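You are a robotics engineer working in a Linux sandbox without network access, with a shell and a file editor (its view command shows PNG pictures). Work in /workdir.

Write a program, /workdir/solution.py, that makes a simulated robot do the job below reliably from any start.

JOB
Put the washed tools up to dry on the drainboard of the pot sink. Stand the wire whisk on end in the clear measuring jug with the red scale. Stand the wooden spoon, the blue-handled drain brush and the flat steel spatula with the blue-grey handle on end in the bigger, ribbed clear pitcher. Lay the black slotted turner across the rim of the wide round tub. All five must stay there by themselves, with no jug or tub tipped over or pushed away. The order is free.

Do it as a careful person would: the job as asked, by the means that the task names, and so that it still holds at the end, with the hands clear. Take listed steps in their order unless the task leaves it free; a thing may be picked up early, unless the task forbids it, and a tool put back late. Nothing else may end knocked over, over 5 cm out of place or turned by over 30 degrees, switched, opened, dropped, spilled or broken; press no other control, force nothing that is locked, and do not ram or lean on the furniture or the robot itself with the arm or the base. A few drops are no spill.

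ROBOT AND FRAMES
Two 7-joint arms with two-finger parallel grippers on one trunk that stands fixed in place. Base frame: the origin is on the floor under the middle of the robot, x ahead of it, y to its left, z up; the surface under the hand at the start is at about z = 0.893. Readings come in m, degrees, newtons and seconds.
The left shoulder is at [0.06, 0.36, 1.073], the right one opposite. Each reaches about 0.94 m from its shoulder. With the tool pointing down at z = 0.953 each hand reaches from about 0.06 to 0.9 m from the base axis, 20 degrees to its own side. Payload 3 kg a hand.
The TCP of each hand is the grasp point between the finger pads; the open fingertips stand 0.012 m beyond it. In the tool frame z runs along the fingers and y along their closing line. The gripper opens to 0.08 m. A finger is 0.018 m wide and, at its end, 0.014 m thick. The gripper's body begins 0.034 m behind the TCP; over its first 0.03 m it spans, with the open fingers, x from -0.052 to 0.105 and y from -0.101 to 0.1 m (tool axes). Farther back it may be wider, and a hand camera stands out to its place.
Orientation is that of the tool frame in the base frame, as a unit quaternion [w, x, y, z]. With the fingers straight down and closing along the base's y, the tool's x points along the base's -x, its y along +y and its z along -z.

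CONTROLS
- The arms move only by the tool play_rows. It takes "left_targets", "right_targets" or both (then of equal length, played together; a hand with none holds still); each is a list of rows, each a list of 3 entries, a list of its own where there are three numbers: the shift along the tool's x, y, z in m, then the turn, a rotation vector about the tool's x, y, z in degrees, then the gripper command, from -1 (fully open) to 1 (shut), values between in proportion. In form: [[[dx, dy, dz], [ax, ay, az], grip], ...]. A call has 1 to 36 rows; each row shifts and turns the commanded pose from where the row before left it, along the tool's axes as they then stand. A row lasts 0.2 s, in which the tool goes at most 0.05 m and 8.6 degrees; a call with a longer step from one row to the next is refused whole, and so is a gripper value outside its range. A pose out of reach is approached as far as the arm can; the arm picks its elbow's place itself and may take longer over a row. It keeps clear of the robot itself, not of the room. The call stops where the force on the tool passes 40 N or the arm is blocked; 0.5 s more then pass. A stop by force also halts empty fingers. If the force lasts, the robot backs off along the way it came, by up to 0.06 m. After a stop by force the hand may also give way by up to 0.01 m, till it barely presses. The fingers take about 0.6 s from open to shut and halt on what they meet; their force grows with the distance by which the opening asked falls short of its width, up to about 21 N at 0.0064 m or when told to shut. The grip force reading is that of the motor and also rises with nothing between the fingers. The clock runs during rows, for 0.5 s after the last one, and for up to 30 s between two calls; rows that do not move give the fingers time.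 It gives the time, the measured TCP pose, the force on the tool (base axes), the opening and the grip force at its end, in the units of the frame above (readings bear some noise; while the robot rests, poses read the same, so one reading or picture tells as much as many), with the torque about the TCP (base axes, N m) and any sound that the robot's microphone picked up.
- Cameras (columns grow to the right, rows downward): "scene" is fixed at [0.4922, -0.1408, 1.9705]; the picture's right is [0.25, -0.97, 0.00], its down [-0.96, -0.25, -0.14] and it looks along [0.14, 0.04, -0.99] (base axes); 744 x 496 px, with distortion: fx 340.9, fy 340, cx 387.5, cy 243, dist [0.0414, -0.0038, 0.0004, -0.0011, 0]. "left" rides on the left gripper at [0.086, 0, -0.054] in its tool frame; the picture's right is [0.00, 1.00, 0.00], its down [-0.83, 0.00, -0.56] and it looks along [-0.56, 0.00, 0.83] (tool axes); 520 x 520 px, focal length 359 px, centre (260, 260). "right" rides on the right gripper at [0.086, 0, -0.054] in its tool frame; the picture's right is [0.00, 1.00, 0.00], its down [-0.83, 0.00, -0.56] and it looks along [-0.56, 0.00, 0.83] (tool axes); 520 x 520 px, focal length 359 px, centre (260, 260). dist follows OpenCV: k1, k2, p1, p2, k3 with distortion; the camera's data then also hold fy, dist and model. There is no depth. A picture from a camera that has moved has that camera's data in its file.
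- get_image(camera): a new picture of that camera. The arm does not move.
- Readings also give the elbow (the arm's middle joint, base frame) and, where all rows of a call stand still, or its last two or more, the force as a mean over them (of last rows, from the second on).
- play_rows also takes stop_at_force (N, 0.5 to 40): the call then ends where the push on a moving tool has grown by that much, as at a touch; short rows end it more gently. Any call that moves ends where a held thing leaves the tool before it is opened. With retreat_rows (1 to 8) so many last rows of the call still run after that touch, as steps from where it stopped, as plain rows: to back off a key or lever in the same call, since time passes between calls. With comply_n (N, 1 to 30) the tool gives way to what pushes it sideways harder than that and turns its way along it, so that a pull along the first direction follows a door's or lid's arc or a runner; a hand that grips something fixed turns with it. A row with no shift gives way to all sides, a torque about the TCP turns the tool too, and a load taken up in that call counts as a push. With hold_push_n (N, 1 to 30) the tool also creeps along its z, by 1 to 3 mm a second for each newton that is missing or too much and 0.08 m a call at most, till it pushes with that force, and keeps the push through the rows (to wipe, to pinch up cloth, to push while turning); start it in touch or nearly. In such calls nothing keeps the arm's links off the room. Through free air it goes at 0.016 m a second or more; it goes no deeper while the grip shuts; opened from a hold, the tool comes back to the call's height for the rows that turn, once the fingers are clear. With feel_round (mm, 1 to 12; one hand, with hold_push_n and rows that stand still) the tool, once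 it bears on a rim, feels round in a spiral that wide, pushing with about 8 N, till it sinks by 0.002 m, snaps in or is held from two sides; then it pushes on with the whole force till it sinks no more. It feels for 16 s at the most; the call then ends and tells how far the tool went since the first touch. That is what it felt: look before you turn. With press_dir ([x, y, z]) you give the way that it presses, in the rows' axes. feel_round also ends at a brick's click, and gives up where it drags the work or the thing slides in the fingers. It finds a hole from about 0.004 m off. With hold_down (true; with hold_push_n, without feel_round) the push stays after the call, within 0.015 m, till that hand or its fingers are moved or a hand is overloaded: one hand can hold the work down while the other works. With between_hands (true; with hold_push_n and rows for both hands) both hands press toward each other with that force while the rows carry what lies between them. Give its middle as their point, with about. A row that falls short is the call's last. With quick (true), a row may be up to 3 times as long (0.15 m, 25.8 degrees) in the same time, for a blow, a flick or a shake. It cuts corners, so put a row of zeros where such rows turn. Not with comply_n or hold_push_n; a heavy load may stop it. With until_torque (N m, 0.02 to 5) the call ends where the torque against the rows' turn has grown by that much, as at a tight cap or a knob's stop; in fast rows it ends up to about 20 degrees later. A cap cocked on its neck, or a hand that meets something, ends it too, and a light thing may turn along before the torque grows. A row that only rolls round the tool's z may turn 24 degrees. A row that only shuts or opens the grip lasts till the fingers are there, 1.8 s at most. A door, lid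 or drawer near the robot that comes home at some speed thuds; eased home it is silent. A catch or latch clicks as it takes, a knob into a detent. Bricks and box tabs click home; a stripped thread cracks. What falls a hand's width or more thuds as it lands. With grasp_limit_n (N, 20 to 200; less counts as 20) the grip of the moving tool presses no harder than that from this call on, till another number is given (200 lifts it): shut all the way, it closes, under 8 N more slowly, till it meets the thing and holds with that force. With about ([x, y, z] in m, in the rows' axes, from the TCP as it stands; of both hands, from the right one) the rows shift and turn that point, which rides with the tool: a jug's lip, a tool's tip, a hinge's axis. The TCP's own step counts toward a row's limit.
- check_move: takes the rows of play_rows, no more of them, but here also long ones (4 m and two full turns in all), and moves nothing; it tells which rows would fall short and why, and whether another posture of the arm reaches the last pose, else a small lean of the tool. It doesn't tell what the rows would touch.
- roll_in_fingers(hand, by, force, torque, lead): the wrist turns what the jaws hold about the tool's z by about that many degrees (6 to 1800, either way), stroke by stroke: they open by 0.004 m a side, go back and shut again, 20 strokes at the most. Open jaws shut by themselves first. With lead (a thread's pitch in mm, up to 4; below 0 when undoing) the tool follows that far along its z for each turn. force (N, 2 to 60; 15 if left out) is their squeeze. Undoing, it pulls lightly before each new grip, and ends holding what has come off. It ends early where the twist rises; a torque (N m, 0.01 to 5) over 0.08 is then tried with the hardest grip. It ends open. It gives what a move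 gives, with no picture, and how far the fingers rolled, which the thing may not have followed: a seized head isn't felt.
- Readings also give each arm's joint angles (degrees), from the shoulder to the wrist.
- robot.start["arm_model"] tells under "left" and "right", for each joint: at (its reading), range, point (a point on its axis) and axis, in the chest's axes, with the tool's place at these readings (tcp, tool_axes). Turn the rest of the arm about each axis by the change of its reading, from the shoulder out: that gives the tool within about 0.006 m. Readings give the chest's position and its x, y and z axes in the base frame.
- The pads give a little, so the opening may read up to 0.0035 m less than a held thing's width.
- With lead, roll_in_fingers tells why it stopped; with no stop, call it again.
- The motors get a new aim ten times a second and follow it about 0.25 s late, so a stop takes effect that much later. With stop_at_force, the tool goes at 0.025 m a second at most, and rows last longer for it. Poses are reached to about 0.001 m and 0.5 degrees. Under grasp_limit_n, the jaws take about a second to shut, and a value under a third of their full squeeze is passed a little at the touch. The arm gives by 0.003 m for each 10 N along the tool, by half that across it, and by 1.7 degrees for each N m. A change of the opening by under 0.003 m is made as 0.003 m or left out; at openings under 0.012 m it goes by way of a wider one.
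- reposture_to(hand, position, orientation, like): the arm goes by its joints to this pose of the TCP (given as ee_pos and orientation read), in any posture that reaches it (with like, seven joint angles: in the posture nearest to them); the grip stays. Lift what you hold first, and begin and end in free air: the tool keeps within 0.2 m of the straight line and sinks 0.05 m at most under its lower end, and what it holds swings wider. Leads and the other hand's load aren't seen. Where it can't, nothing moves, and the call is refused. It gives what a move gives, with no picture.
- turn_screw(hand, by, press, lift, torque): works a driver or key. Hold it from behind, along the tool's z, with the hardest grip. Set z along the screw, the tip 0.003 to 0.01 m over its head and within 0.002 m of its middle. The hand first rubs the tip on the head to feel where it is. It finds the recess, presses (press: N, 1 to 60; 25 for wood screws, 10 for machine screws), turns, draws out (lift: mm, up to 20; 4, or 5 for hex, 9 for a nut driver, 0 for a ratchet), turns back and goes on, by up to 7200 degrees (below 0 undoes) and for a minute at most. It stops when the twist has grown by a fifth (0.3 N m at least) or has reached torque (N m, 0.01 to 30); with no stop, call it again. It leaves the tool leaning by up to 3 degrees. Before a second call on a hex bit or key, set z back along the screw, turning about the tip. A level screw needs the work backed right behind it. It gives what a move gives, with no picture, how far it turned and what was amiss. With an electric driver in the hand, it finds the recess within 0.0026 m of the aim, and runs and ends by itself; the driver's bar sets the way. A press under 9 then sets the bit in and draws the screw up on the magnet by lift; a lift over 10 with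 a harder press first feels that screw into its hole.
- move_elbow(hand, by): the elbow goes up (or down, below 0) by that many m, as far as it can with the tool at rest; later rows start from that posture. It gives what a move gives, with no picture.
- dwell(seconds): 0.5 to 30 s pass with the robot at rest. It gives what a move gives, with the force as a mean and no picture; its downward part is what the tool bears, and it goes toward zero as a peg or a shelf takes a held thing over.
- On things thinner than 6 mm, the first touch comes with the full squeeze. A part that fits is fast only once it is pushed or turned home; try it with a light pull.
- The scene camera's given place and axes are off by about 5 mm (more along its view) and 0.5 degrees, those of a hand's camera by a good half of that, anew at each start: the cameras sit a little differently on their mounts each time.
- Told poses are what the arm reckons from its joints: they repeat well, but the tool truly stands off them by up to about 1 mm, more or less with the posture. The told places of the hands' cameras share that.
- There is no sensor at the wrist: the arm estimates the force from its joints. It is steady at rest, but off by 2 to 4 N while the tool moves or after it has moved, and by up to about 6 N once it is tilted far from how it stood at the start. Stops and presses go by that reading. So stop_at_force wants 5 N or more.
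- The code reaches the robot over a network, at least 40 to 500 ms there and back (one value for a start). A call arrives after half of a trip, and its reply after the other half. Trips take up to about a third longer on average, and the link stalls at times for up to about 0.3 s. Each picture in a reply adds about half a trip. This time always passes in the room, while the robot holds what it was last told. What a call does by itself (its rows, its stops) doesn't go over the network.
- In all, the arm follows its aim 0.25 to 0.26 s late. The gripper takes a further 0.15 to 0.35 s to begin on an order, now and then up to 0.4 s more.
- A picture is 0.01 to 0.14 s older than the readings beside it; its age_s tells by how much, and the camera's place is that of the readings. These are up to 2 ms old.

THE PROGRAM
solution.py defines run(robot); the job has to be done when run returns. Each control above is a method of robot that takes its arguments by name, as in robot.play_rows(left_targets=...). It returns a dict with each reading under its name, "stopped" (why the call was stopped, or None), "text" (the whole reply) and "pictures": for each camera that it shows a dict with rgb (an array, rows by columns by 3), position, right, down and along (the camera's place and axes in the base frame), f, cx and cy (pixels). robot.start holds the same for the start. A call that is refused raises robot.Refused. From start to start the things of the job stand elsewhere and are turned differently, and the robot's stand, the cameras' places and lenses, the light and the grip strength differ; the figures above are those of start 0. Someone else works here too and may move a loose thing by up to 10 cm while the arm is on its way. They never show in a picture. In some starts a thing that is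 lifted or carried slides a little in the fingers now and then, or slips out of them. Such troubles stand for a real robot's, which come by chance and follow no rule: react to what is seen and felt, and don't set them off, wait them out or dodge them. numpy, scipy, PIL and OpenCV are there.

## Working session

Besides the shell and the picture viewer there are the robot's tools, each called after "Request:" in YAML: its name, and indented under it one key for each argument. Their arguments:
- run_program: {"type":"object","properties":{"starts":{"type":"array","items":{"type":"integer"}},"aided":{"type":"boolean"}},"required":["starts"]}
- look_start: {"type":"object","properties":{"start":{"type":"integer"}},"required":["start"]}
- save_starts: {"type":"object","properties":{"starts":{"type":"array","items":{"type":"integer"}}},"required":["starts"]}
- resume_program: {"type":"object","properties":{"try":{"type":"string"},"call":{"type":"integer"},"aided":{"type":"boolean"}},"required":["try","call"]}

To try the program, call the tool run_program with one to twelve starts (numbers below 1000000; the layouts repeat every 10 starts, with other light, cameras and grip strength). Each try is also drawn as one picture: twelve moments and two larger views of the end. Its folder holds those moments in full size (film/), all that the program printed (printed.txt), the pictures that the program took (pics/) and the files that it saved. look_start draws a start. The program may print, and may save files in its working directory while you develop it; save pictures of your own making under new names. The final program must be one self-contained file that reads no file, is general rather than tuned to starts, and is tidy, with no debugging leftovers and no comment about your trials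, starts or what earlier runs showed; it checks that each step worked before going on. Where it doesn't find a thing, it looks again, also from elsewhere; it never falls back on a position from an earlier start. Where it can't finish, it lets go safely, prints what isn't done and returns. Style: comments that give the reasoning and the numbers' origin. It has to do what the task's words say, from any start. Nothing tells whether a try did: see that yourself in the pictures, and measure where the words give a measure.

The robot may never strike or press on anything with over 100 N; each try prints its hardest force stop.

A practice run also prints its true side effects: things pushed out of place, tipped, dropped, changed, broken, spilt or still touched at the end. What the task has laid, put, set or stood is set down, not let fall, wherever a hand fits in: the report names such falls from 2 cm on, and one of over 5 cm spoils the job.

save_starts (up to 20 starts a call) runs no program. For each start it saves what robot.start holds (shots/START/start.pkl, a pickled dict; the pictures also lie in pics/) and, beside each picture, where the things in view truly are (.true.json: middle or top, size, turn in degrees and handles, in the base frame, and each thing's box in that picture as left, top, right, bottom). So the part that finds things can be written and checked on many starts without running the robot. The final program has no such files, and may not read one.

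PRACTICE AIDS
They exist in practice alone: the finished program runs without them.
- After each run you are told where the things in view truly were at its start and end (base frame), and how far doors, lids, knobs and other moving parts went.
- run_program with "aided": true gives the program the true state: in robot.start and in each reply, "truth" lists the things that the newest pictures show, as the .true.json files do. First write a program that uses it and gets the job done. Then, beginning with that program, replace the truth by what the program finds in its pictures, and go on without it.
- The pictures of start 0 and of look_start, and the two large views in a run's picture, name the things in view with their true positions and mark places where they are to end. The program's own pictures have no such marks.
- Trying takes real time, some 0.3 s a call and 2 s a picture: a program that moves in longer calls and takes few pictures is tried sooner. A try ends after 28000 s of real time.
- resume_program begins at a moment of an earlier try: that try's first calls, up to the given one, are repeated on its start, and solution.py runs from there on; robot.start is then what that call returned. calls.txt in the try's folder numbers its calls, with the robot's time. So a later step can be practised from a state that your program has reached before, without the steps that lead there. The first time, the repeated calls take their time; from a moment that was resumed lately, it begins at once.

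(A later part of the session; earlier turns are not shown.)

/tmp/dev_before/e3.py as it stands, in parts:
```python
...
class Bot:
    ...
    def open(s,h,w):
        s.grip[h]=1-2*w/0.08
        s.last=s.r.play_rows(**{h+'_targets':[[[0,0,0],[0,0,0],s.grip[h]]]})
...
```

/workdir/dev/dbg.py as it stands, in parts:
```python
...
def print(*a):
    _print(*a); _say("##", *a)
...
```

```bash
cd /workdir; cat dev/p_job.py
```

```text
ORDER = ("turner", "brush", "spoon", "spatula", "whisk")
HANDS = ("right", "left")
LOOKOUTS = [{hand: (x, side * y, z) for hand, side in zip(HANDS, (-1, 1))}
            for x, y, z in ((0.46, 0.56, 1.42), (0.30, 0.30, 1.48), (0.58, 0.42, 1.36))]
HOME_JOINTS = [-9, -13, -10, 86, 13, 107, -88]
BRISK, CARRYING, GENTLE, CREEPING = (0.045, 8), (0.03, 5), (0.012, 2.5), (0.0015, 1)
VESSEL_FOUND, TOOL_FOUND, TOOL_SURE = 0.3, 0.4, 0.55
VEILED = {"whisk": 0.18, "brush": 0.18, "spoon": 0.12, "spatula": 0.06, "turner": 0}
NUDGE = 0.12
ASKEW = [(0, 0.03), (0.03, 0), (0, 0.07), (0.07, 0), (0, 0.13), (0.13, 0), (0, 0.2), (0.2, 0), (0.1, 0.1)]


class Hitch(Exception):
    """A step did not work out; the job goes on from a new look."""


def other(hand):
    return HANDS[hand == "right"]


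def lookout(hand, number=0, target=None):
    camera = np.array(LOOKOUTS[number][hand])
    return looking(camera, (0.63, 0.02 * np.sign(camera[1]), 0.99) if target is None else target)


class Body:
    def __init__(self, robot):
        self.robot, self.now = robot, robot.start
        self.arms = {hand: Arm(robot.start, hand) for hand in HANDS}
        self.grip = dict.fromkeys(HANDS, -1.0)
        self.errors = {camera: np.zeros(6) for camera in MOUNT_PLAY}

    def pose(self, hand):
        return np.array(self.now[hand + "_ee_pos"]), Rot.from_quat(np.roll(self.now[hand + "_orientation"], -1)).as_matrix()

    def joints(self, hand):
        return np.radians(self.now[hand + "_joint angles"])

    def opening(self, hand):
        return self.now[hand + "_opening"]

    def holds(self, hand):
        return self.grip[hand] == 1 and self.opening(hand) > 0.002

    def bones(self, hand):
        """Capsules round the hand, the forearm and the upper arm."""
        (tcp,), _, (points,), _ = self.arms[hand].forward(self.joints(hand)[None])
        return [(0.7 * tcp + 0.3 * points[5], points[5], 0.11), (points[5], points[3], 0.08), (points[3], points[1], 0.08)]

    def views(self, pictures, near=None):
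        balls = []
        for hand in HANDS:
            own = np.vstack([HAND, finger_balls(self.opening(hand))])
            _, _, points, axes = self.arms[hand].forward(self.joints(hand)[None])
            balls += [np.column_stack([in_world(self.pose(hand), own[:, :3]), own[:, 3] + 0.002]),
                      np.column_stack([self.arms[hand].link_balls(points, axes)[0], Arm.LINK_RADII])]
            balls += [np.column_stack([np.linspace(a, b, 8), np.full(8, 0.06)]) for a, b, _ in self.bones(hand)[1:]]
        return [View(camera, picture, camera == near).mount(self.errors[camera]).hiding(np.vstack(balls))
                for camera, picture in pictures.items()]

    def look(self, near=None):
        return self.views({camera: self.robot.get_image(camera=camera)["pictures"][camera] for camera in MOUNT_PLAY}, near)

    def rows(self, hand, poses):
        return {hand + "_targets": [
            [(a[1].T @ (b[0] - a[0])).tolist(), Rot.from_matrix(a[1].T @ b[1]).as_rotvec(degrees=True).tolist(), self.grip[hand]]
            for a, b in zip([self.pose(hand)] + poses, poses)]}

    def can_follow(self, hand, path):
        stride = int(np.ceil(len(path) / 36))
        try:
            return hand + " hand would fall short" not in self.robot.check_move(**self.rows(hand, path[::-stride][::-1]))
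        except self.robot.Refused:
            return False

    def move(self, hand, path, pace, touch=None):
        """Follow the poses. With touch (N), stop at a push of that much and return True; other stops are hitches."""
        steps, last = [], self.pose(hand)
        for pose in path:
            steps += between(last, pose, max(1, int(np.ceil(max(np.divide(apart(last, pose), pace))))))
            last = pose
        # Rows are made from every so many poses, so that finely cut paths are not slower than coarse ones.
        rows_to, last = [], self.pose(hand)
        for pose, following in zip(steps, steps[1:] + [None]):
            if following is None or max(np.divide(apart(last, following), pace)) > 1.05:
                rows_to.append(pose)
                last = pose
        for k in range(0, len(rows_to), 35):
            part, held = rows_to[k:k + 35], self.holds(hand)
            part = between(self.pose(hand), part[0], 2) + part[1:]
            self.now = self.robot.play_rows(**self.rows(hand, part), **({"stop_at_force": touch} if touch else {}))
            if held and not self.holds(hand):
                raise Hitch("it slipped out of the fingers")
            if self.now["stopped"]:
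                if touch:
                    return True
                raise Hitch(self.now["stopped"])
            if max(np.divide(apart(self.pose(hand), part[-1]), (0.012, 4))) > 1:
                raise Hitch("the arm fell short")
        return False

    def fingers(self, hand, opening):
        self.grip[hand] = float(1 - opening / 0.04)
        self.now = self.robot.play_rows(**self.rows(hand, [self.pose(hand)]))

    def swing_to(self, hand, pose):
        quaternion = np.roll(Rot.from_matrix(pose[1]).as_quat(), 1)
        self.now = self.robot.reposture_to(hand=hand, position=pose[0].tolist(), orientation=quaternion.tolist(), like=HOME_JOINTS)


def behind(views, world, names):
    balls = [TOOLS[name].balls(world.tools[name]) for name in names if name in world.tools]
    return [view.hiding(np.vstack(balls)) for view in views] if balls else views


def coarse(views):
    return [view.shrunk(4) if view.near else view for view in views]


def locate_vessel(views, world, name, nearby):
    vessel, known = VESSELS[name], world.vessels.get(name)
    spots = known[:2] + disc(NUDGE, 0.006) if nearby else world.spots(0.006, vessel.base)
    for neighbour, place in world.without(name).vessels.items():
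        spots = spots[np.linalg.norm(spots - place[:2], axis=1) > VESSELS[neighbour].base + vessel.base]
    return find_vessel(views, vessel, spots, known)


def locate_tool(views, clear, world, name, may_be_put):
    """The likeliest of: put away, flat on the board, lying askew on something."""
    tool, vessel, spots = TOOLS[name], VESSELS[HOME_OF[name]], world.spots(0.006, 0.015)
    fits = [find_lying(clear, world, tool, spots)]
    place = world.vessels.get(vessel.name) if may_be_put else None
    if place is not None and name == "turner":
        fits.append(find_lying(clear, world, tool, place[:2] + disc(0.14, 0.006), [(vessel.height, vessel.height)]))
    elif place is not None:
        fits.append(find_standing(views, tool, vessel, place))
        fits[-1].score += VEILED[name]
    if max(f.score for f in fits) < TOOL_SURE:
        fits.append(find_lying(clear, world, tool, spots, ASKEW))
        fits[-1].score -= 0.04
    return max(fits, key=lambda f: f.score)


def revise_vessel(views, world, name, nearby=False):
    """Returns (whether it is seen, whether it has a new place)."""
    old = world.vessels.get(name)
    stay = 0 if old is None else vessel_score(views, VESSELS[name], old[None], 1.0)[0]
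    place, score = locate_vessel(views, world, name, nearby)
    if score < max(VESSEL_FOUND, stay + 0.1) or nearby and (stay > 0.6 * score or np.linalg.norm((place - old)[:2]) < 0.015):
        return stay > 0.75 * VESSEL_FOUND, False
    world.vessels[name] = place
    for inside in (n for n in world.tools if old is not None and HOME_OF[n] == name and world.tools[n][0][2] > BOARD + 0.08):
        world.tools[inside] = shifted(world.tools[inside], at_height((place - old)[:2], 0))
    return True, True


def revise_tool(views, world, name, others, least, margin, may_be_put=False):
    """Returns (whether it is seen, whether it has a new pose)."""
    old, clear, stay = world.tools.get(name), behind(views, world, set(others) - {name}), 0
    if old is not None:
        standing = old[1][2, 0] < UPRIGHT
        stay = tool_score(views if standing else clear, TOOLS[name], old[0][None], old[1][None], 1.0)[0] + standing * VEILED[name]
    fit = locate_tool(views, clear, world, name, may_be_put)
    if fit.score < max(least, stay + margin):
        return stay > least, False
    world.tools[name] = fit.pose
    return True, old is None or np.linalg.norm(TOOLS[name].balls(old) - TOOLS[name].balls(fit.pose), axis=1).max() > 0.006


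class Job:
    def __init__(self, robot):
        self.body, self.world, self.load = Body(robot), World(), None
        self.goes, self.balks = dict.fromkeys(ORDER, 0), {hand: [] for hand in HANDS}

    def attempt(self, step, *arguments):
        try:
            step(*arguments)
            return True
        except (Hitch, self.body.robot.Refused) as why:
            print("Hitch:", why)
            return False

    def stance(self, hand):
        body, world = self.body, copy.copy(self.world)
        world.robot = body.bones(other(hand)) + [(SHOULDERS[side] - 0.3 * Z, SHOULDERS[side] + 0.05 * Z, radius)
                                                 for side, radius in ((hand, 0.08), (other(hand), 0.11))]
        return Record(arm=body.arms[hand], joints=body.joints(hand), pose=body.pose(hand), world=world,
                      balks=self.balks[hand], can_follow=lambda path: body.can_follow(hand, path))

    def take_stock(self, views):
        """Find everything in the views; returns the names of what was not found."""
        world = self.world
        if world.corner is None:
            corner, score = find_corner(views)
            if score < 0.3:
                return ["drainboard"]
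            world.corner = corner
        clear = behind(views, world, world.put)
        missing = [name for name in ("tub", "jug", "pitcher") if not revise_vessel(clear, world, name)[0]]
        found = []
        for name in ("brush", "spoon", "spatula", "turner", "whisk"):
            (found if revise_tool(views, world, name, found, TOOL_FOUND, 0, True)[0] else missing).append(name)
        return missing

    def survey(self, views=None):
        body = self.body
        missing = self.take_stock(views or body.look())
        for number in range(1, len(LOOKOUTS)):
            if not missing:
                break
            print("Looking again from elsewhere for:", ", ".join(missing))
            for hand in HANDS:
                self.attempt(body.swing_to, hand, lookout(hand, number))
            views = body.look()[1:]
            for hand in HANDS:
                self.attempt(body.swing_to, hand, lookout(hand))
            missing = self.take_stock(views + body.look()[:1])
        self.world = self.world.without(*missing)

    def begin(self):
        body = self.body
        first = body.views({hand: body.robot.start["pictures"][hand] for hand in HANDS})
        for hand in HANDS:
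            self.attempt(body.swing_to, hand, lookout(hand))
        views = body.look()
        for _ in range(2):
            self.take_stock(views)
            body.errors = mount_errors(views + first, self.world, body.errors)
            views = [view.mount(body.errors[view.camera]) for view in views]
            self.world = World()
        self.survey(views)

    def others_moved(self, views, tool):
        """Take note of whatever, apart from the tool, is clearly better seen elsewhere than at its known place."""
        world, views = self.world, far(views)
        if self.load:
            views = [view.hiding(tool.balls(out_of_hand(self.body.pose(self.load.hand), self.load.held))) for view in views]
        clear = behind(views, world, world.tools)
        moved = [revise_vessel(clear, world, name, True)[1] for name in list(world.vessels)]
        moved += [revise_tool(views, world, name, world.tools, TOOL_SURE - 0.05, 0.12)[1]
                  for name in sorted(set(world.tools) - world.put - {tool.name})]
        return any(moved)

    def pick_up(self, tool, plan):
        body, world, hand = self.body, self.world, plan.hand
        for _ in range(3):
            grasp = plan.grasp
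            body.fingers(hand, grasp.opening)
            body.move(hand, plan.way, BRISK)
            body.move(hand, [shifted(grasp.pose, HOVER * Z)], CARRYING)
            views = body.look(hand)
            seen, moved = revise_tool(coarse(views), world, tool.name, world.tools, 0.75 * TOOL_FOUND, 0.08)
            if not seen:
                raise Hitch("it is no longer in sight")
            if not (self.others_moved(views, tool) or moved):
                break
            print("Something has been moved; planning anew.")
            body.move(hand, [shifted(grasp.pose, 1.5 * LIFT * Z)], CARRYING)
            plan = best_plan(world, [self.stance(hand)], tool, plan.aside)
            if plan is None:
                raise Hitch("this hand cannot take it any more")
        else:
            raise Hitch("things do not keep their places")
        if body.move(hand, [grasp.pose], GENTLE, touch=9) and apart(body.pose(hand), grasp.pose)[0] > 0.004:
            raise Hitch("the fingers came down on something")
        body.fingers(hand, 0)
        if abs(body.opening(hand) - grasp.width) > 0.006:
            body.fingers(hand, grasp.opening)
            raise Hitch("the fingers did not close on its handle")
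        middle, axes = in_hand(body.pose(hand), world.tools.pop(tool.name))
        self.load = Record(hand=hand, held=(middle * (1, 0, 1), axes), opening=grasp.opening, snags=[])
        body.move(hand, plan.lift, GENTLE)
        body.move(hand, plan.carry.way, CARRYING)

    def check_hold(self, views, tool):
        """Measure how the tool sits in the fingers; returns how far its tip has shifted."""
        old = self.load.held
        self.load.held = find_held(views, tool, self.body.pose(self.load.hand), old)
        return np.linalg.norm(self.load.held[0] - old[0] + tool.half * (self.load.held[1] - old[1])[:, 0])

    def set_down(self, tool, aside):
        body, load, hand = self.body, self.load, self.load.hand
        views = body.look(hand)
        self.check_hold(views, tool)
        self.others_moved(views, tool)
        if load.snags:
            for name in sorted(self.world.put):
                revise_tool(far(views), self.world, name, (), TOOL_SURE, 0.08, True)
        carry = best_carry(self.stance(hand), tool, load, placings(self.world, tool, load, aside))
        if carry is None:
            raise Hitch("there is no room to put it")
        body.move(hand, carry.way, CARRYING)
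        body.move(hand, [carry.above], CARRYING)
        views, planned = body.look(hand), load.held
        if self.check_hold(views, tool) > 0.008 or self.others_moved(views, tool):
            body.move(hand, [carry.before], CARRYING)
            raise Hitch("the tool or its place has shifted")

        def regripped(pose):
            c, A = out_of_hand(pose, planned)
            R = A @ load.held[1].T
            return c - R @ load.held[0], R

        bottom = regripped(carry.bottom)
        if not body.move(hand, [regripped(carry.above), shifted(bottom, 0.008 * Z)], GENTLE, touch=9):
            body.move(hand, [shifted(bottom, -0.03 * Z)], CREEPING, touch=7)
        high = body.pose(hand)[0][2] - bottom[0][2]
        if high > 0.018:
            c, A = out_of_hand(bottom, load.held)
            load.snags.append(c + tool.half * A[:, 0])
            body.move(hand, [carry.above, carry.before], GENTLE)
            raise Hitch("it met something on the way down")
        body.move(hand, [shifted(regripped(carry.lean), (high + 0.001) * Z)], GENTLE)
        body.fingers(hand, load.opening)
        self.world.tools[tool.name] = out_of_hand(body.pose(hand), load.held)
        body.move(hand, [shifted(regripped(carry.clear), high * Z)], GENTLE)

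    def let_go(self, hand):
        """The last resort: lower what the hand holds until it bears on something, and only then open."""
        p, R = self.body.pose(hand)
        self.body.move(hand, [(at_height(p[:2], BOARD + 0.015), R)], GENTLE, touch=7)
        self.body.fingers(hand, self.load.opening)

    def withdraw(self, hand):
        body, s = self.body, self.stance(hand)
        outs = [shifted(s.pose, up * Z - back * s.pose[1][:, 2]) for up in (0.001, 0.12) for back in (0, 0.1)]
        home = lookout(hand)
        options = [Record(way=between(s.pose, out, 5) + way, close=[], cost=cost) for out in outs
                   for end, cost in ((home, 0), ((home[0], out[1]), 1.5)) for way in swings(out, end, (0, 0.1))]
        options = rated(s.world, s.arm, s.joints, options, body.opening(hand))
        way = (first_passable(s, options, options[0].cost + 20, asks=24) or options[0]).way
        body.move(hand, way[:5], CARRYING)
        body.move(hand, way[5:], BRISK)

    def put_away(self, tool, plan):
        body, hand = self.body, plan.hand
        print("Taking the", tool.name, "with the", hand, "hand.")
        self.attempt(self.pick_up, tool, plan)
        if self.load is None:
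            self.balks[hand].append(plan.grasp.pose[0])
        if body.holds(hand):
            self.attempt(body.swing_to, other(hand), lookout(other(hand), target=body.pose(hand)[0] - 0.15 * Z))
        for aside in [plan.aside] * 5 + [0, 180]:
            if body.holds(hand):
                self.attempt(self.set_down, tool, aside)
        if body.holds(hand):
            self.attempt(self.let_go, hand)
        self.load = None
        self.attempt(self.withdraw, hand)
        for side in (hand, other(hand)):
            self.attempt(body.swing_to, side, lookout(side))

    def next_plan(self):
        world, stances = self.world, [self.stance(hand) for hand in HANDS]
        for name in ORDER:
            if name in world.tools and HOME_OF[name] in world.vessels and not world.is_put(name) and self.goes[name] < 6:
                plan = best_step(world, stances, TOOLS[name])
                if plan:
                    self.goes[name] += 1
                    return plan
        return None

    def do(self):
        self.begin()
        for plan in iter(self.next_plan, None):
            self.put_away(plan.tool, plan)
            self.survey()
        left = [n for n in ORDER if not self.world.is_put(n)]
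        print("Not done: " + ", ".join(left) if left else "All five tools are put up to dry.")


def run(robot):
    Job(robot).do()
```

```bash
cd /workdir; cat dev/dbg.py dev/tr.py; cat /tmp/t2.py; for s in 81 83 89; do echo == $s; cat runs/015_start$s/printed.txt; done
```

```text
# ---- development harness ----
import pickle, time
np.set_printoptions(linewidth=200, suppress=True, precision=3)
_T = {}
DROPS = 0
_S = Record(job=None, n=0, checks=0, fails=0)
_log = open("log.txt", "w")
def _say(*a): _print(*a, file=_log, flush=True)
_print = print
def print(*a):
    _print(*a); _say("##", *a)
class _Spy:
    def __init__(s, r): s.r, s.start, s.Refused, s.clock = r, r.start, r.Refused, 0; s.keep("", {}, r.start)
    def keep(s, k, a, reply):
        s.clock = reply.get("clock", s.clock)
        for o in reply.get("truth") or []: _T[o["name"]] = o
        if k == "check_move":
            _S.checks += 1
            if "short" in reply["text"]: _S.fails += 1; _say("  check:", reply["text"][:30], reply["text"][reply["text"].find("("):][:110])
        elif reply.get("stopped"):
            h = [x for x in HANDS if x + "_targets" in a]
            _say("  stop:", reply["stopped"][:70], *[(reply[x + "_ee_pos"], reply[x + "_force"]) for x in h])
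        return reply
    def __getattr__(s, k): return lambda **a: s.keep(k, a, getattr(s.r, k)(**a))
def _tool(name, pose):
    c, A = pose; t = _T.get(NAMES[name])
    return f"c {c} lean {np.degrees(np.arccos(-A[2, 0])):.0f} to {azimuth(-A[:, 0]):.0f}" + (f" err {((c - t['centre']) * 1000).round()}" if t else "")
def _wrap(name, after, before=lambda *a: None):
    f = globals()[name]
    def g(*a, **k):
        b = before(*a); r = f(*a, **k); after(r, b, *a); return r
    globals()[name] = g
_wrap("locate_tool", lambda r, b, *a: setattr(_S, "fit", r.score))
_wrap("locate_vessel", lambda r, b, *a: setattr(_S, "fit", r[1]))
def _after_vessel(r, old, views, world, name, *a):
    if not _S.job.body.errors["left"].any(): return
    t = true_state(list(_T.values())).get(name); x = world.vessels.get(name)
    stay = 0 if old is None else vessel_score(views, VESSELS[name], old[None], 1.0)[0]
    if x is old and r[0]: _S.quiet.append(f"{name} {stay:.2f}/{_S.fit:.2f}")
    else: _say(f"  {name} {stay:.2f}/{_S.fit:.2f} {r[0]} {r[1]} at {x}" + ("" if t is None or x is None else f" err {((x - t)[:2] * 1000).round()}"))
_wrap("revise_vessel", _after_vessel, lambda v, w, n, *a: w.vessels.get(n))
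def _after_tool(r, old, views, world, name, others, least, margin, *a):
    if not _S.job.body.errors["left"].any(): return
    stay = 0 if old is None else tool_score(views, TOOLS[name], old[0][None], old[1][None], 1.0)[0] + VEILED[name] * (old[1][2, 0] < -0.7)
    if not r[1] and (r[0] or margin > 0.1): _S.quiet.append(f"{name} {stay:.2f}/{_S.fit:.2f}")
    else: _say(f"  {name} {stay:.2f}/{_S.fit:.2f} {r[0]} {r[1]} put={world.is_put(name)}", _tool(name, world.tools[name]) if name in world.tools else "")
_wrap("revise_tool", _after_tool, lambda v, w, n, *a: w.tools.get(n))
def _after_held(r, b, views, tool, hand, old):
    u, top, x = DEBUG_HELD
    _say(f"  held {u:.2f}/{top:.2f} x {(x * (1, 1000, 1000, 1000, 1)).round(1)} {'same' if r is old else 'CHANGED'}", _tool(tool.name, out_of_hand(hand, r)))
_wrap("find_held", _after_held)
def _carry(c, tool, held):
    (m, A), (m2, A2) = out_of_hand(c.bottom, held), out_of_hand(c.lean, held); o = _S.job.world.vessels[HOME_OF[tool.name]][:2]
    return (f"cost {c.cost:.1f} head {azimuth(c.bottom[1][:, 2]):.0f} tip {apart(c.above, c.bottom)[1]:.0f} entry {(((m + tool.half * A[:, 0])[:2] - o) * 1000).round()}"
            f" foot {(((m2 + tool.half * A2[:, 0])[:2] - o) * 1000).round()} lean {np.degrees(np.arccos(-A2[2, 0])):.0f} to {azimuth(-A2[:, 0]):.0f} z {c.bottom[0][2]:.4f}")
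_wrap("best_carry", lambda r, b, st, tool, load, *a: len(a) == 1 and _say("  carry", r and _carry(r, tool, load.held)))
_wrap("best_plan", lambda r, b, w, st, tool, *a: _say("  plan", tool.name, r and f"{r.hand} aside={r.aside} total {r.cost:.1f} grasp {r.grasp.cost:.1f} open {r.grasp.opening:.3f} held {(r.grasp.held[0] * 1000).round()} " + _carry(r.carry, tool, r.grasp.held), f"checks {_S.checks}/{_S.fails}"))
def run(robot):
    robot = _Spy(robot)
    if robot.start.get("clock", 0) > 1:
        _say("resumed", list(robot.start))
        robot.start = {**pickle.load(open("/workdir/runs/011_start58/look_01.pkl", "rb"))["start"], **robot.start, "pictures": {c: robot.get_image(camera=c)["pictures"][c] for c in MOUNT_PLAY}}
    s = _S.job = Job(robot); _S.quiet = []
    def saving(near=None):
        if _S.quiet: _say("  same:", ", ".join(_S.quiet)); _S.quiet = []
        pics = {c: robot.get_image(camera=c)["pictures"][c] for c in MOUNT_PLAY}; _S.n += 1
        pickle.dump(dict(pics=pics, near=near, now={k: v for k, v in s.body.now.items() if k not in ("pictures", "text", "truth")}, truth=list(_T.values()), errors=s.body.errors,
                         world=dict(vars(s.world)), held=s.load and s.load.held, start={k: v for k, v in robot.start.items() if k not in ("pictures", "truth")}), open(f"look_{_S.n:02d}.pkl", "wb"))
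        _say(f"-- look {_S.n} t={robot.clock} cpu={time.process_time():.0f}")
        return s.body.views(pics, near)
    s.body.look = saving
    if DROPS:
        rng = np.random.default_rng(int(1e4 * sum(robot.start["left_ee_pos"])) + int(robot.start["pictures"]["scene"]["rgb"].sum()))
        todo, move = set(rng.choice(ORDER, DROPS, replace=False)), s.body.move
        def dropping(hand, path, pace, touch=None):
            name = s.load and next((n for n in ORDER if n not in s.world.tools), None)
            if name in todo and len(path) == SWING_STEPS and s.body.holds(hand):
                todo.remove(name); k = int(rng.integers(3, SWING_STEPS)); move(hand, path[:k], pace)
                print("TEST DROP", name, k, s.body.pose(hand)[0].round(2))
                s.body.fingers(hand, s.body.opening(hand) + 0.012); s.body.fingers(hand, 0)
                raise Hitch("it slipped out of the fingers")
            return move(hand, path, pace, touch)
        s.body.move = dropping
    s.do(); _say("  same:", ", ".join(_S.quiet))
NAMES={'whisk':'whisk','spoon':'wooden spoon','brush':'drain brush','spatula':'grey-handled spatula','turner':'turner'}
def true_state(t):
    T={o['name']:o for o in t}; out={}
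    for n,a in (('jug','measure sink'),('pitcher','pitcher sink')):
        if a in T: out[n]=np.array([*T[a]['top'][:2],T[a]['yaw']])
    if 'round tub' in T: out['tub']=np.array([*T['round tub']['centre'][:2],0])
    for n,m in NAMES.items():
        if m in T:
            o=T[m]; out[n]=np.array([*o['centre'][:2],o['yaw']+(90 if n=='brush' else 180 if n=='spatula' else 0)])
    return out
import glob,re,sys
for f in sorted(glob.glob(sys.argv[1]+'/log.txt')):
    cur=None; last=''; out=[]
    for l in open(f):
        m=re.match(r'## Taking the (\w+) with the (\w)',l)
        if m: cur=m.group(1); hand=m.group(2)
        m=re.match(r'  carry cost ([\d.]+) head (\S+) tip \S+ entry \[(.*?)\] foot \[(.*?)\] lean (\d+) to (\S+)',l)
        if m and cur in('brush','spoon','spatula'):
            out=[o for o in out if not o.startswith('|'+cur[:3])]
            out.append(f"|{cur[:3]}-{hand} h{m[2]} ({','.join(x[:-1] for x in m[4].split())}) {m[5]}>{m[6]} =>")
        m=re.match(r'  (brush|spoon|spatula) \S+ True True put=True c \[.*?\] lean (\d+) to (\S+)',l)
        if m: out.append(f"{m[1][:3]}:{m[2]}>{m[3]}")
    print(f.split('/')[-2][-2:],' '.join(out))
== 81
Taking the turner with the left hand.
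Taking the brush with the left hand.
Taking the spoon with the right hand.
Something has been moved; planning anew.
Hitch: it slipped out of the fingers
Taking the spoon with the right hand.
Taking the spatula with the right hand.
Hitch: stopped in row 6 (right hand): the held thing left the tool; the commanded pose is now the measured one
Taking the spatula with the right hand.
Taking the whisk with the left hand.
All five tools are put up to dry.
== 83
Taking the turner with the left hand.
Taking the brush with the left hand.
Taking the spoon with the left hand.
Something has been moved; planning anew.
Taking the spatula with the right hand.
Hitch: it slipped out of the fingers
Taking the spatula with the right hand.
Hitch: it slipped out of the fingers
Taking the spatula with the right hand.
Taking the whisk with the left hand.
Hitch: it slipped out of the fingers
Taking the whisk with the left hand.
Hitch: it slipped out of the fingers
Taking the whisk with the left hand.
All five tools are put up to dry.
== 89
Taking the turner with the left hand.
Taking the brush with the left hand.
Taking the spoon with the right hand.
Taking the spatula with the right hand.
Taking the whisk with the right hand.
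Hitch: the fingers did not close on its handle
Taking the whisk with the left hand.
Something has been moved; planning anew.
All five tools are put up to dry.
```

```bash
cd /workdir; echo == 81; sed -n '/Taking the spatula/,$p' runs/015_start81/log.txt | cut -c1-220 | head -50; echo == 83; sed -n '/Taking the spatula/,$p' runs/015_start83/log.txt | cut -c1-220; 
```

```text
== 81
## Taking the spatula with the right hand.
  same: tub 0.45/0.46, jug 0.79/0.79, pitcher 0.60/0.61, brush 0.76/0.78, spatula 0.65/0.65, turner 0.65/0.63, whisk 0.61/0.61
-- look 17 t=323.4 cpu=110
  stop: stopped in row 6 (right hand): the held thing left the tool; the comma ([0.5318, 0.0904, 0.9519], [-0.3, 0.4, 0.0])
## Hitch: stopped in row 6 (right hand): the held thing left the tool; the commanded pose is now the measured one
  same: spatula 0.46/0.47, tub 0.44/0.45, jug 0.60/0.63, pitcher 0.57/0.60, whisk 0.50/0.51
-- look 18 t=343.6 cpu=114
  spatula 0.00/0.65 True True put=False c [0.467 0.088 0.898] lean 89 to 1 err [-1. -1.  0.]
  plan spatula right aside=None total 2.8 grasp 0.0 open 0.055 held [-66.   0.   8.] cost 2.6 head -34 tip 0 entry [-24.  16.] foot [-33.   3.] lean 20 to 56 z 1.1410 checks 32/0
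## Taking the spatula with the right hand.
  same: tub 0.44/0.46, jug 0.78/0.78, pitcher 0.58/0.59, brush 0.82/0.81, spoon 0.73/0.73, turner 0.66/0.64, whisk 0.60/0.60
-- look 19 t=361.2 cpu=122
  same: spatula 0.46/0.47, tub 0.44/0.45, jug 0.65/0.67, pitcher 0.56/0.58, whisk 0.42/0.42
-- look 20 t=379.7 cpu=126
  held 0.68/1.08 x [2.1 2.8 0.9 1.3 0.1] CHANGED c [0.641 0.077 1.264] lean 2 to 151 err [ 0.  0. -2.]
  carry cost 2.3 head -34 tip 0 entry [-24.  16.] foot [-33.   3.] lean 20 to 56 z 1.1441
  same: tub 0.42/0.45, jug 0.69/0.70, pitcher 0.60/0.64, whisk 0.53/0.55
-- look 21 t=386.8 cpu=130
  held 0.92/1.09 x [-0.1 -0.4  0.3  1.8  0.1] CHANGED c [0.748 0.007 1.268] lean 0 to 120 err [-0.  1. -1.]
  stop: stopped in row 12 (right hand): the force on the tool changed by as mu ([0.74, 0.0121, 1.1418], [2.0, 1.2, 3.2])
  same: tub 0.43/0.47, jug 0.71/0.72, pitcher 0.54/0.55, whisk 0.55/0.56
-- look 22 t=415.0 cpu=133
  spoon 0.65/0.70 True True put=True c [ 0.811 -0.013  1.033] lean 25 to 30 err [0. 1. 1.]
  spatula 0.11/0.81 True True put=True c [0.799 0.033 1.052] lean 31 to 42 err [-1.  2. -1.]
  plan whisk left aside=None total 1.9 grasp 0.0 open 0.050 held [-70.   0.  -0.] cost 1.6 head 20 tip 0 entry [-0.  0.] foot [-15.  -5.] lean 22 to 20 z 1.1120 checks 38/0
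## Taking the whisk with the left hand.
  same: tub 0.44/0.45, jug 0.77/0.77, pitcher 0.55/0.60, brush 0.76/0.76, turner 0.66/0.64, whisk 0.62/0.62
-- look 23 t=434.8 cpu=142
  same: whisk 0.46/0.48, tub 0.43/0.44, jug 0.82/0.82, pitcher 0.62/0.63
-- look 24 t=452.5 cpu=145
  held 0.28/0.46 x [-0.1 -1.4 -2.3  2.2 -0.2] CHANGED c [ 0.528 -0.194  1.204] lean 0 to 84 err [3. 2. 7.]
  carry cost 1.4 head 20 tip 0 entry [0. 0.] foot [-15.  -5.] lean 22 to 20 z 1.1104
  same: tub 0.36/0.37, jug 0.82/0.83, pitcher 0.60/0.60
-- look 25 t=458.7 cpu=148
  held 0.34/0.34 x [-0.4  0.1 -0.1  1.8  0. ] same c [ 0.652 -0.149  1.203] lean 0 to -113 err [3. 2. 7.]
  stop: stopped in row 6 (left hand): the force on the tool changed by as much ([0.6534, -0.1501, 1.1166], [3.2, -5.8, -1.0])
  same: tub 0.33/0.33, jug 0.65/0.66, pitcher 0.55/0.56
-- look 26 t=484.4 cpu=150
  brush 0.70/0.73 True True put=True c [0.808 0.011 1.063] lean 14 to 23 err [-2.  2.  6.]
  whisk 0.48/0.67 True True put=True c [ 0.685 -0.136  1.028] lean 29 to 18 err [6. 4. 1.]
## All five tools are put up to dry.
  same: tub 0.45/0.46, jug 0.72/0.73, pitcher 0.63/0.63, spoon 0.65/0.65, spatula 0.80/0.79, turner 0.66/0.65
== 83
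## Taking the spatula with the right hand.
  same: tub 0.52/0.52, jug 0.78/0.78, pitcher 0.60/0.61, spatula 0.65/0.65, turner 0.60/0.57, whisk 0.59/0.60
-- look 15 t=288.6 cpu=102
  stop: stopped in row 6 (right hand): the held thing left the tool; the comma ([0.5993, -0.0101, 0.9595], [1.3, 0.2, 0.6])
## Hitch: it slipped out of the fingers
  same: spatula 0.65/0.65, tub 0.57/0.57, jug 0.67/0.69, pitcher 0.56/0.61, whisk 0.53/0.54
-- look 16 t=307.1 cpu=105
  spatula 0.00/0.66 True True put=False c [ 0.517 -0.012  0.898] lean 89 to -0 err [-2. -0.  0.]
  plan spatula right aside=None total 8.2 grasp 0.8 open 0.055 held [-84.  -0.  -3.] cost 7.1 head -42 tip 0 entry [ 16. -24.] foot [ 17. -19.] lean 11 to -102 z 1.1588 checks 40/0
## Taking the spatula with the right hand.
  same: tub 0.53/0.53, jug 0.80/0.80, pitcher 0.59/0.61, brush 0.78/0.78, spoon 0.81/0.82, turner 0.60/0.58, whisk 0.59/0.59
-- look 17 t=328.1 cpu=117
  stop: stopped in row 6 (right hand): the held thing left the tool; the comma ([0.6002, -0.0126, 0.9579], [-0.4, -0.4, 1.4])
## Hitch: it slipped out of the fingers
  same: spatula 0.65/0.65, tub 0.58/0.58, jug 0.66/0.68, pitcher 0.57/0.62, whisk 0.52/0.53
-- look 18 t=346.4 cpu=120
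  spatula 0.00/0.66 True True put=False c [ 0.516 -0.012  0.898] lean 89 to -1 err [-2. -0.  0.]
  plan spatula right aside=None total 8.2 grasp 0.8 open 0.055 held [-84.   0.  -3.] cost 7.1 head -42 tip 0 entry [ 16. -24.] foot [ 17. -19.] lean 11 to -102 z 1.1588 checks 47/0
## Taking the spatula with the right hand.
  same: tub 0.52/0.53, jug 0.79/0.79, pitcher 0.59/0.61, brush 0.78/0.78, spoon 0.82/0.82, turner 0.59/0.57, whisk 0.59/0.59
-- look 19 t=367.4 cpu=132
  same: spatula 0.64/0.65, tub 0.60/0.60, jug 0.66/0.68, pitcher 0.58/0.62, whisk 0.50/0.52
-- look 20 t=384.8 cpu=135
  held 0.72/1.04 x [ 0.2 -1.5 -1.1 -1.4 -0.2] CHANGED c [ 0.737 -0.048  1.268] lean 0 to -96 err [-1.  0. -1.]
  carry cost 7.6 head -42 tip 0 entry [ 16. -24.] foot [ 17. -19.] lean 11 to -102 z 1.1577
  same: tub 0.58/0.58, jug 0.72/0.72, pitcher 0.62/0.67, whisk 0.53/0.55
-- look 21 t=393.0 cpu=139
  held 0.88/0.95 x [-0.1 -0.4 -0.6 -1.4 -0.2] same c [ 0.834 -0.137  1.267] lean 0 to 122 err [-1.  0. -1.]
  stop: stopped in row 12 (right hand): the force on the tool changed by as mu ([0.8296, -0.1303, 1.1566], [1.3, -2.0, 1.1])
  same: tub 0.41/0.45, jug 0.69/0.70, pitcher 0.59/0.65, whisk 0.55/0.56
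-- look 22 t=421.5 cpu=141
  brush 0.44/0.75 True True put=True c [ 0.86  -0.101  1.056] lean 16 to 5 err [-1. -1.  1.]
  spatula 0.43/0.46 True True put=True c [ 0.826 -0.168  1.074] lean 10 to -93 err [-4. -2. -1.]
  plan whisk left aside=None total 6.0 grasp 0.5 open 0.050 held [-85.  -0.   2.] cost 3.0 head -66 tip 0 entry [0. 0.] foot [ 2. 16.] lean 22 to -96 z 1.1270 checks 51/0
## Taking the whisk with the left hand.
  same: tub 0.52/0.52, jug 0.78/0.78, pitcher 0.53/0.59, spoon 0.83/0.83, turner 0.60/0.57, whisk 0.59/0.59
-- look 23 t=441.9 cpu=153
  stop: stopped in row 7 (left hand): the held thing left the tool; the comman ([0.4142, -0.2833, 1.0815], [-1.0, 0.2, -0.1])
## Hitch: it slipped out of the fingers
  same: whisk 0.51/0.56, tub 0.52/0.53, jug 0.90/0.91, pitcher 0.58/0.63
-- look 24 t=465.4 cpu=155
  spatula 0.45/0.58 True True put=True c [ 0.867 -0.117  1.064] lean 19 to 8 err [ 37.  49. -11.]
  whisk 0.00/0.50 True True put=False c [ 0.412 -0.242  0.913] lean 94 to -129 err [-1. -3.  6.]
  plan whisk left aside=None total 3.8 grasp 0.0 open 0.050 held [-70.  -0.   0.] cost 2.8 head -66 tip 0 entry [-0. -0.] foot [ 2. 16.] lean 22 to -96 z 1.1120 checks 54/0
## Taking the whisk with the left hand.
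  same: tub 0.52/0.52, jug 0.78/0.79, pitcher 0.55/0.59, brush 0.80/0.80, spoon 0.83/0.83, turner 0.60/0.57
-- look 25 t=485.4 cpu=166
  stop: stopped in row 10 (left hand): the held thing left the tool; the comma ([0.3682, -0.2963, 1.0075], [-0.8, 0.8, 0.4])
## Hitch: it slipped out of the fingers
  same: whisk 0.42/0.48, tub 0.53/0.53, jug 0.90/0.90, pitcher 0.63/0.66
-- look 26 t=504.6 cpu=170
  whisk 0.00/0.49 True True put=False c [ 0.416 -0.255  0.913] lean 94 to -131 err [ 2. -4.  3.]
  plan whisk left aside=None total 3.9 grasp 0.0 open 0.050 held [-70.  -0.   0.] cost 2.8 head -66 tip 0 entry [0. 0.] foot [ 2. 16.] lean 22 to -96 z 1.1120 checks 57/0
## Taking the whisk with the left hand.
  same: tub 0.52/0.52, jug 0.77/0.77, pitcher 0.59/0.60, brush 0.80/0.80, spoon 0.84/0.84, spatula 0.59/0.58, turner 0.60/0.57
-- look 27 t=524.6 cpu=181
  same: whisk 0.42/0.46, tub 0.53/0.53, jug 0.88/0.89, pitcher 0.62/0.65
-- look 28 t=541.6 cpu=184
  held 0.17/0.25 x [ 1.2 -5.2 -3.  -1.1 -0.1] same c [ 0.646 -0.134  1.202] lean 0 to -25 err [5. 6. 1.]
  carry cost 2.5 head -66 tip 0 entry [ 0. -0.] foot [ 2. 16.] lean 22 to -96 z 1.1114
  same: tub 0.46/0.47, jug 0.90/0.91, pitcher 0.71/0.74
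-- look 29 t=548.2 cpu=188
  held 0.09/0.17 x [ 2.   4.1 -2.5 -1.5  0.2] same c [ 0.699 -0.254  1.202] lean 0 to 40 err [5. 5. 0.]
  stop: stopped in row 11 (left hand): the force on the tool changed by as muc ([0.7004, -0.255, 1.1109], [-0.3, 0.0, 1.2])
  same: tub 0.54/0.54, jug 0.93/0.94, pitcher 0.65/0.69
-- look 30 t=579.4 cpu=189
  spatula 0.46/0.56 True True put=True c [ 0.827 -0.169  1.075] lean 10 to -96 err [-3. -3.  0.]
  whisk 0.33/0.45 True True put=True c [ 0.697 -0.292  1.018] lean 33 to -95 err [ 4.  1. -3.]
## All five tools are put up to dry.
  same: tub 0.52/0.53, jug 0.54/0.61, pitcher 0.56/0.57, brush 0.77/0.76, spoon 0.83/0.83, turner 0.60/0.57
```

```bash
cd /workdir; echo == 89; sed -n '/Taking the whisk/,$p' runs/015_start89/log.txt | cut -c1-220; python3 /tmp/t2.py 'runs/015*'; ls runs/015_start83
```

```text
== 89
## Taking the whisk with the right hand.
  same: tub 0.41/0.41, jug 0.86/0.86, pitcher 0.56/0.61, brush 0.61/0.63, spoon 0.71/0.72, whisk 0.61/0.58
-- look 18 t=343.5 cpu=118
## Hitch: the fingers did not close on its handle
  same: whisk 0.56/0.53, tub 0.42/0.43, jug 0.82/0.82, pitcher 0.49/0.54
-- look 19 t=360.6 cpu=121
  plan whisk left aside=None total 3.1 grasp 0.0 open 0.050 held [-70.  -0.   0.] cost 1.8 head 18 tip 0 entry [0. 0.] foot [-15.  -5.] lean 22 to 18 z 1.1120 checks 35/0
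## Taking the whisk with the left hand.
  same: tub 0.43/0.43, jug 0.86/0.86, pitcher 0.56/0.60, brush 0.63/0.63, spoon 0.73/0.73, spatula 0.49/0.49, turner 0.61/0.57, whisk 0.60/0.58
-- look 20 t=377.6 cpu=129
  whisk 0.25/0.59 True True put=False c [ 0.381 -0.209  0.913] lean 94 to -180 err [ 1.  1. -7.]
## Something has been moved; planning anew.
  plan whisk left aside=None total 3.8 grasp 0.0 open 0.050 held [-70.  -0.  -0.] cost 2.9 head -72 tip 0 entry [ 0. -0.] foot [-1. 16.] lean 22 to -87 z 1.1120 checks 37/0
  same: tub 0.39/0.40, jug 0.87/0.88, pitcher 0.57/0.58
-- look 21 t=397.7 cpu=133
  same: whisk 0.54/0.54, tub 0.39/0.40, jug 0.87/0.88, pitcher 0.58/0.59
-- look 22 t=421.5 cpu=137
  held 0.13/0.29 x [ 0.9 -6.1 -2.   1.1  0.5] CHANGED c [ 0.576 -0.056  1.208] lean 1 to 64 err [ 2. -3.  6.]
  carry cost 2.9 head -72 tip 0 entry [0. 0.] foot [-5. 15.] lean 22 to -72 z 1.1047
  same: tub 0.31/0.32, jug 0.89/0.90, pitcher 0.56/0.60
-- look 23 t=428.0 cpu=141
  held 0.54/0.55 x [-0.1  0.3  0.2  0.2  0.9] same c [ 0.617 -0.18   1.202] lean 0 to 11 err [ 3. -3.  6.]
  stop: stopped in row 7 (left hand): the force on the tool changed by as much ([0.6177, -0.1838, 1.1098], [-1.8, 1.1, 1.4])
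  same: tub 0.40/0.40, jug 0.68/0.70, pitcher 0.57/0.59
-- look 24 t=453.7 cpu=142
  whisk 0.46/0.56 True True put=True c [ 0.626 -0.223  1.032] lean 29 to -64 err [ -0. -12.   5.]
## All five tools are put up to dry.
  same: tub 0.42/0.42, jug 0.94/0.94, pitcher 0.57/0.58, brush 0.60/0.60, spoon 0.69/0.69, spatula 0.45/0.46, turner 0.61/0.57
80 |bru-r h37 (8,-1) 12>7 => bru:15>26 |spo-r h-23 (-25,16) 18>37 => spo:24>14 |spa-r h-53 (12,-23) 12>-128 => spo:24>15 spa:17>-119
81 |bru-l h26 (9,2) 11>26 => bru:12>27 |spo-r h56 (-6,-24) 17>-4 => spo:27>30 |spa-r h-34 (-33,3) 20>56 => spo:25>30 spa:31>42 bru:14>23
82 |bru-r h47 (8,2) 12>32 => bru:16>36 |spo-l h2 (-27,-2) 21>62 => spo:31>37 |spa-r h-43 (32,-24) 24>-178 => bru:18>31 spo:31>39 spa:30>176
83 |bru-l h3 (9,2) 12>33 => bru:16>31 |spo-l h3 (-27,2) 19>63 => bru:18>31 spo:31>41 |spa-r h-42 (17,-19) 11>-102 => bru:16>5 spa:10>-93 spa:19>8 spa:10>-96
84 |bru-l h23 (10,-0) 13>68 => bru:27>110 |spo-l h8 (-25,-7) 12>128 => spo:16>100 |spa-l h23 (-34,-20) 13>113 => bru:28>101 spo:25>99 spa:24>107 spo:23>96
85 |bru-l h23 (8,3) 11>23 => bru:12>24 |spo-r h38 (-14,-18) 18>-22 => spo:30>18 |spa-r h-37 (-37,13) 20>38 => spa:31>35
86 |bru-l h21 (9,2) 12>36 => bru:13>35 |spo-r h-8 (-18,11) 15>66 => spo:18>62 |spa-l h21 (-34,-23) 24>81 => bru:11>26 spo:25>17 spa:32>76
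87 |bru-l h7 (8,3) 11>22 => bru:14>23 |spo-r h67 (-5,-27) 15>-8 => spo:27>30 |spa-r h-23 (-33,0) 22>52 => spa:30>35
88 |bru-l h23 (8,3) 11>23 => |spo-r h68 (-5,-27) 16>-7 => bru:13>27 spo:28>31 |spa-r h-22 (-34,-1) 22>53 => bru:13>21 spa:30>38
89 |bru-l h23 (8,3) 11>23 => bru:13>23 |spo-r h53 (-19,-19) 21>-7 => spo:31>8 |spa-r h-37 (-2,21) 11>53 => spa:19>27
calls.txt
film
film.png
log.txt
look_01.pkl
look_02.pkl
look_03.pkl
look_04.pkl
look_05.pkl
look_06.pkl
look_07.pkl
look_08.pkl
look_09.pkl
look_10.pkl
look_11.pkl
look_12.pkl
look_13.pkl
look_14.pkl
look_15.pkl
look_16.pkl
look_17.pkl
look_18.pkl
look_19.pkl
look_20.pkl
look_21.pkl
look_22.pkl
look_23.pkl
look_24.pkl
look_25.pkl
look_26.pkl
look_27.pkl
look_28.pkl
look_29.pkl
look_30.pkl
pics
printed.txt
solution.py
```

```bash
cd /workdir; grep -n -B3 -A3 "left the tool" runs/015_start81/calls.txt | cut -c1-260; grep -n -B3 -A2 "left the tool" runs/015_start83/calls.txt | cut -c1-260; head -5 runs/015_start81/calls.txt | cut -c1-250; grep -h "left the tool" runs/01[2-5]*/log.txt | cut -c1-150
```

```text
1 3.5 s reposture_to
2 6.5 s reposture_to
3 6.6 s get_image
4 6.8 s get_image
5 6.9 s get_image
  stop: stopped in row 8 (left hand): the held thing left the tool; the comman ([0.3883, 0.1394, 0.9778], [0.4, -1.7, -0.7])
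  stop: stopped in row 1 (left hand): the held thing left the tool; the comman ([0.5025, -0.0553, 1.0071], [-0.6, 0.1, 1.8])
  stop: stopped in row 5 (right hand): the held thing left the tool; the comma ([0.5678, 0.1806, 0.946], [-0.3, -2.0, -2.2])
  stop: stopped in row 6 (right hand): the held thing left the tool; the comma ([0.3428, 0.2025, 0.9595], [-0.6, -0.3, -1.1])
  stop: stopped in row 6 (right hand): the held thing left the tool; the comma ([0.5318, 0.0904, 0.9519], [-0.3, 0.4, 0.0])
## Hitch: stopped in row 6 (right hand): the held thing left the tool; the commanded pose is now the measured one
  stop: stopped in row 6 (right hand): the held thing left the tool; the comma ([0.4379, 0.0905, 0.9555], [0.2, 0.7, -1.9])
  stop: stopped in row 6 (right hand): the held thing left the tool; the comma ([0.4458, -0.2484, 0.9604], [-0.2, 1.0, -1.3])
  stop: stopped in row 6 (right hand): the held thing left the tool; the comma ([0.5993, -0.0101, 0.9595], [1.3, 0.2, 0.6])
  stop: stopped in row 6 (right hand): the held thing left the tool; the comma ([0.6002, -0.0126, 0.9579], [-0.4, -0.4, 1.4])
  stop: stopped in row 7 (left hand): the held thing left the tool; the comman ([0.4142, -0.2833, 1.0815], [-1.0, 0.2, -0.1])
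  stop: stopped in row 10 (left hand): the held thing left the tool; the comma ([0.3682, -0.2963, 1.0075], [-0.8, 0.8, 0.4])
  stop: stopped in row 6 (left hand): the held thing left the tool; the comman ([0.6313, 0.0891, 0.9542], [-0.1, 0.0, 0.3])
```

View /workdir/runs/015_start83/film.png

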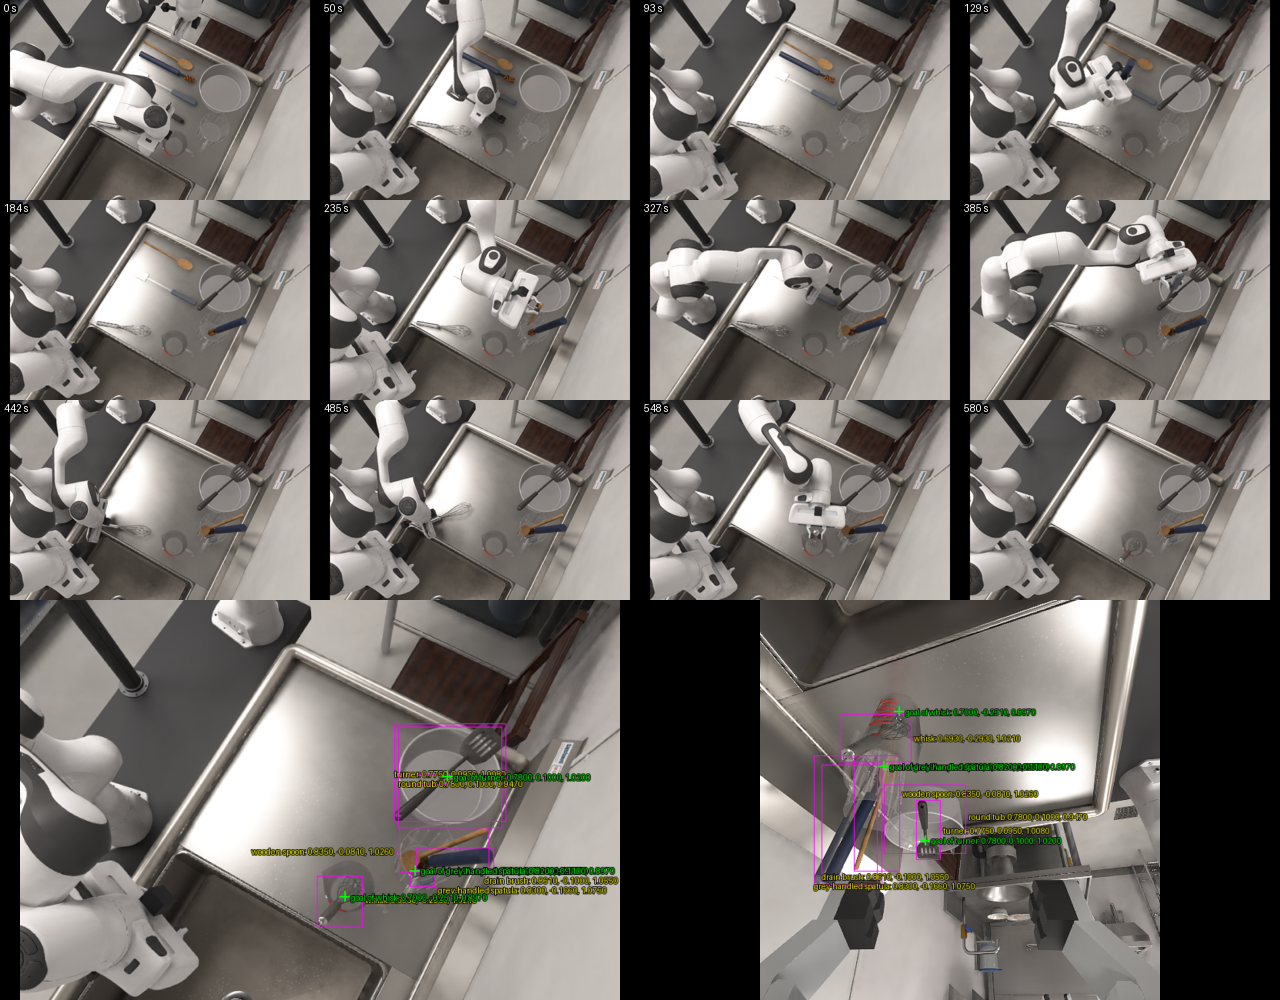

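```bash
cd /workdir; python3 - <<'E'
import glob,re
for f in sorted(glob.glob('runs/0*/log.txt')):
    cur=None; out=[]; plan=''
    for l in open(f):
        m=re.match(r'## Taking the (\w+) with the (\w)',l)
        if m: cur=m.group(1)+'-'+m.group(2)
        m=re.match(r'  plan (\w+) .*held (\[.*?\])',l)
        if m: plan=m[2]
        m=re.match(r'  stop: stopped in row (\d+).*held thing.*\(\[(.*?)\]',l)
        if m: out.append(f"{cur} {plan} row{m[1]} z={m[2].split(',')[2]}")
    if out: print(f.split('/')[1],out)
E
cat runs/015_start83/calls.txt | sed -n 150,215p | tr '\n' ';'
```

```text
011_start48 ['turner-l [-62.  -0.   3.] row5 z= 0.9435']
011_start52 ['spatula-r [-66.   0.   7.] row5 z= 0.941']
011_start58 ['turner-l [-62.  -0.   3.] row7 z= 0.9718', 'turner-l [-62.  -0.   3.] row9 z= 0.9851', 'brush-l [-80.   0.  -0.] row2 z= 1.2447']
013_start66 ['brush-l [-80.   0.   0.] row8 z= 0.9778']
013_start67 ['turner-l [-62.  -0.   3.] row1 z= 1.0071']
014_start70 ['spoon-r [-92.   0.  11.] row5 z= 0.946']
015_start81 ['spoon-r [-45.   0.   7.] row6 z= 0.9595', 'spatula-r [-66.   0.   8.] row6 z= 0.9519']
015_start82 ['brush-r [-80.  -0.   0.] row6 z= 0.9555', 'whisk-r [-70.   0.  -0.] row6 z= 0.9604']
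015_start83 ['spatula-r [-84.  -0.  -3.] row6 z= 0.9595', 'spatula-r [-84.  -0.  -3.] row6 z= 0.9579', 'whisk-l [-85.  -0.   2.] row7 z= 1.0815', 'whisk-l [-70.  -0.   0.] row10 z= 1.0075']
015_start84 ['spatula-l [-66.   0.   8.] row6 z= 0.9542']
150 297.7 s play_rows;151 297.8 s check_move;152 299.6 s play_rows;153 305.5 s play_rows;154 306.3 s reposture_to;155 307.1 s reposture_to;156 307.2 s get_image;157 307.2 s get_image;158 307.3 s get_image;159 315.6 s check_move;160 316.0 s check_move;161 316.3 s check_move;162 318.5 s check_move;163 319.0 s check_move;164 319.1 s check_move;165 321.0 s play_rows;166 327.0 s play_rows;167 328.1 s play_rows;168 328.2 s get_image;169 328.3 s get_image;170 328.4 s get_image;171 333.7 s play_rows;172 335.4 s play_rows;173 337.0 s play_rows;174 337.1 s check_move;175 338.9 s play_rows;176 344.8 s play_rows;177 345.6 s reposture_to;178 346.4 s reposture_to;179 346.4 s get_image;180 346.5 s get_image;181 346.6 s get_image;182 354.7 s check_move;183 355.2 s check_move;184 355.4 s check_move;185 357.7 s check_move;186 358.3 s check_move;187 358.4 s check_move;188 360.3 s play_rows;189 366.3 s play_rows;190 367.4 s play_rows;191 367.5 s get_image;192 367.6 s get_image;193 367.6 s get_image;194 373.4 s play_rows;195 375.1 s play_rows;196 377.7 s play_rows;197 383.6 s play_rows;198 384.8 s reposture_to;199 384.8 s get_image;200 384.9 s get_image;201 385.0 s get_image;202 388.8 s check_move;203 390.5 s play_rows;204 393.0 s play_rows;205 393.0 s get_image;206 393.1 s get_image;207 393.2 s get_image;208 403.3 s play_rows;209 406.4 s play_rows;210 408.9 s play_rows;211 410.1 s play_rows;212 412.2 s play_rows;213 412.3 s check_move;214 413.3 s play_rows;215 419.2 s play_rows;
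```

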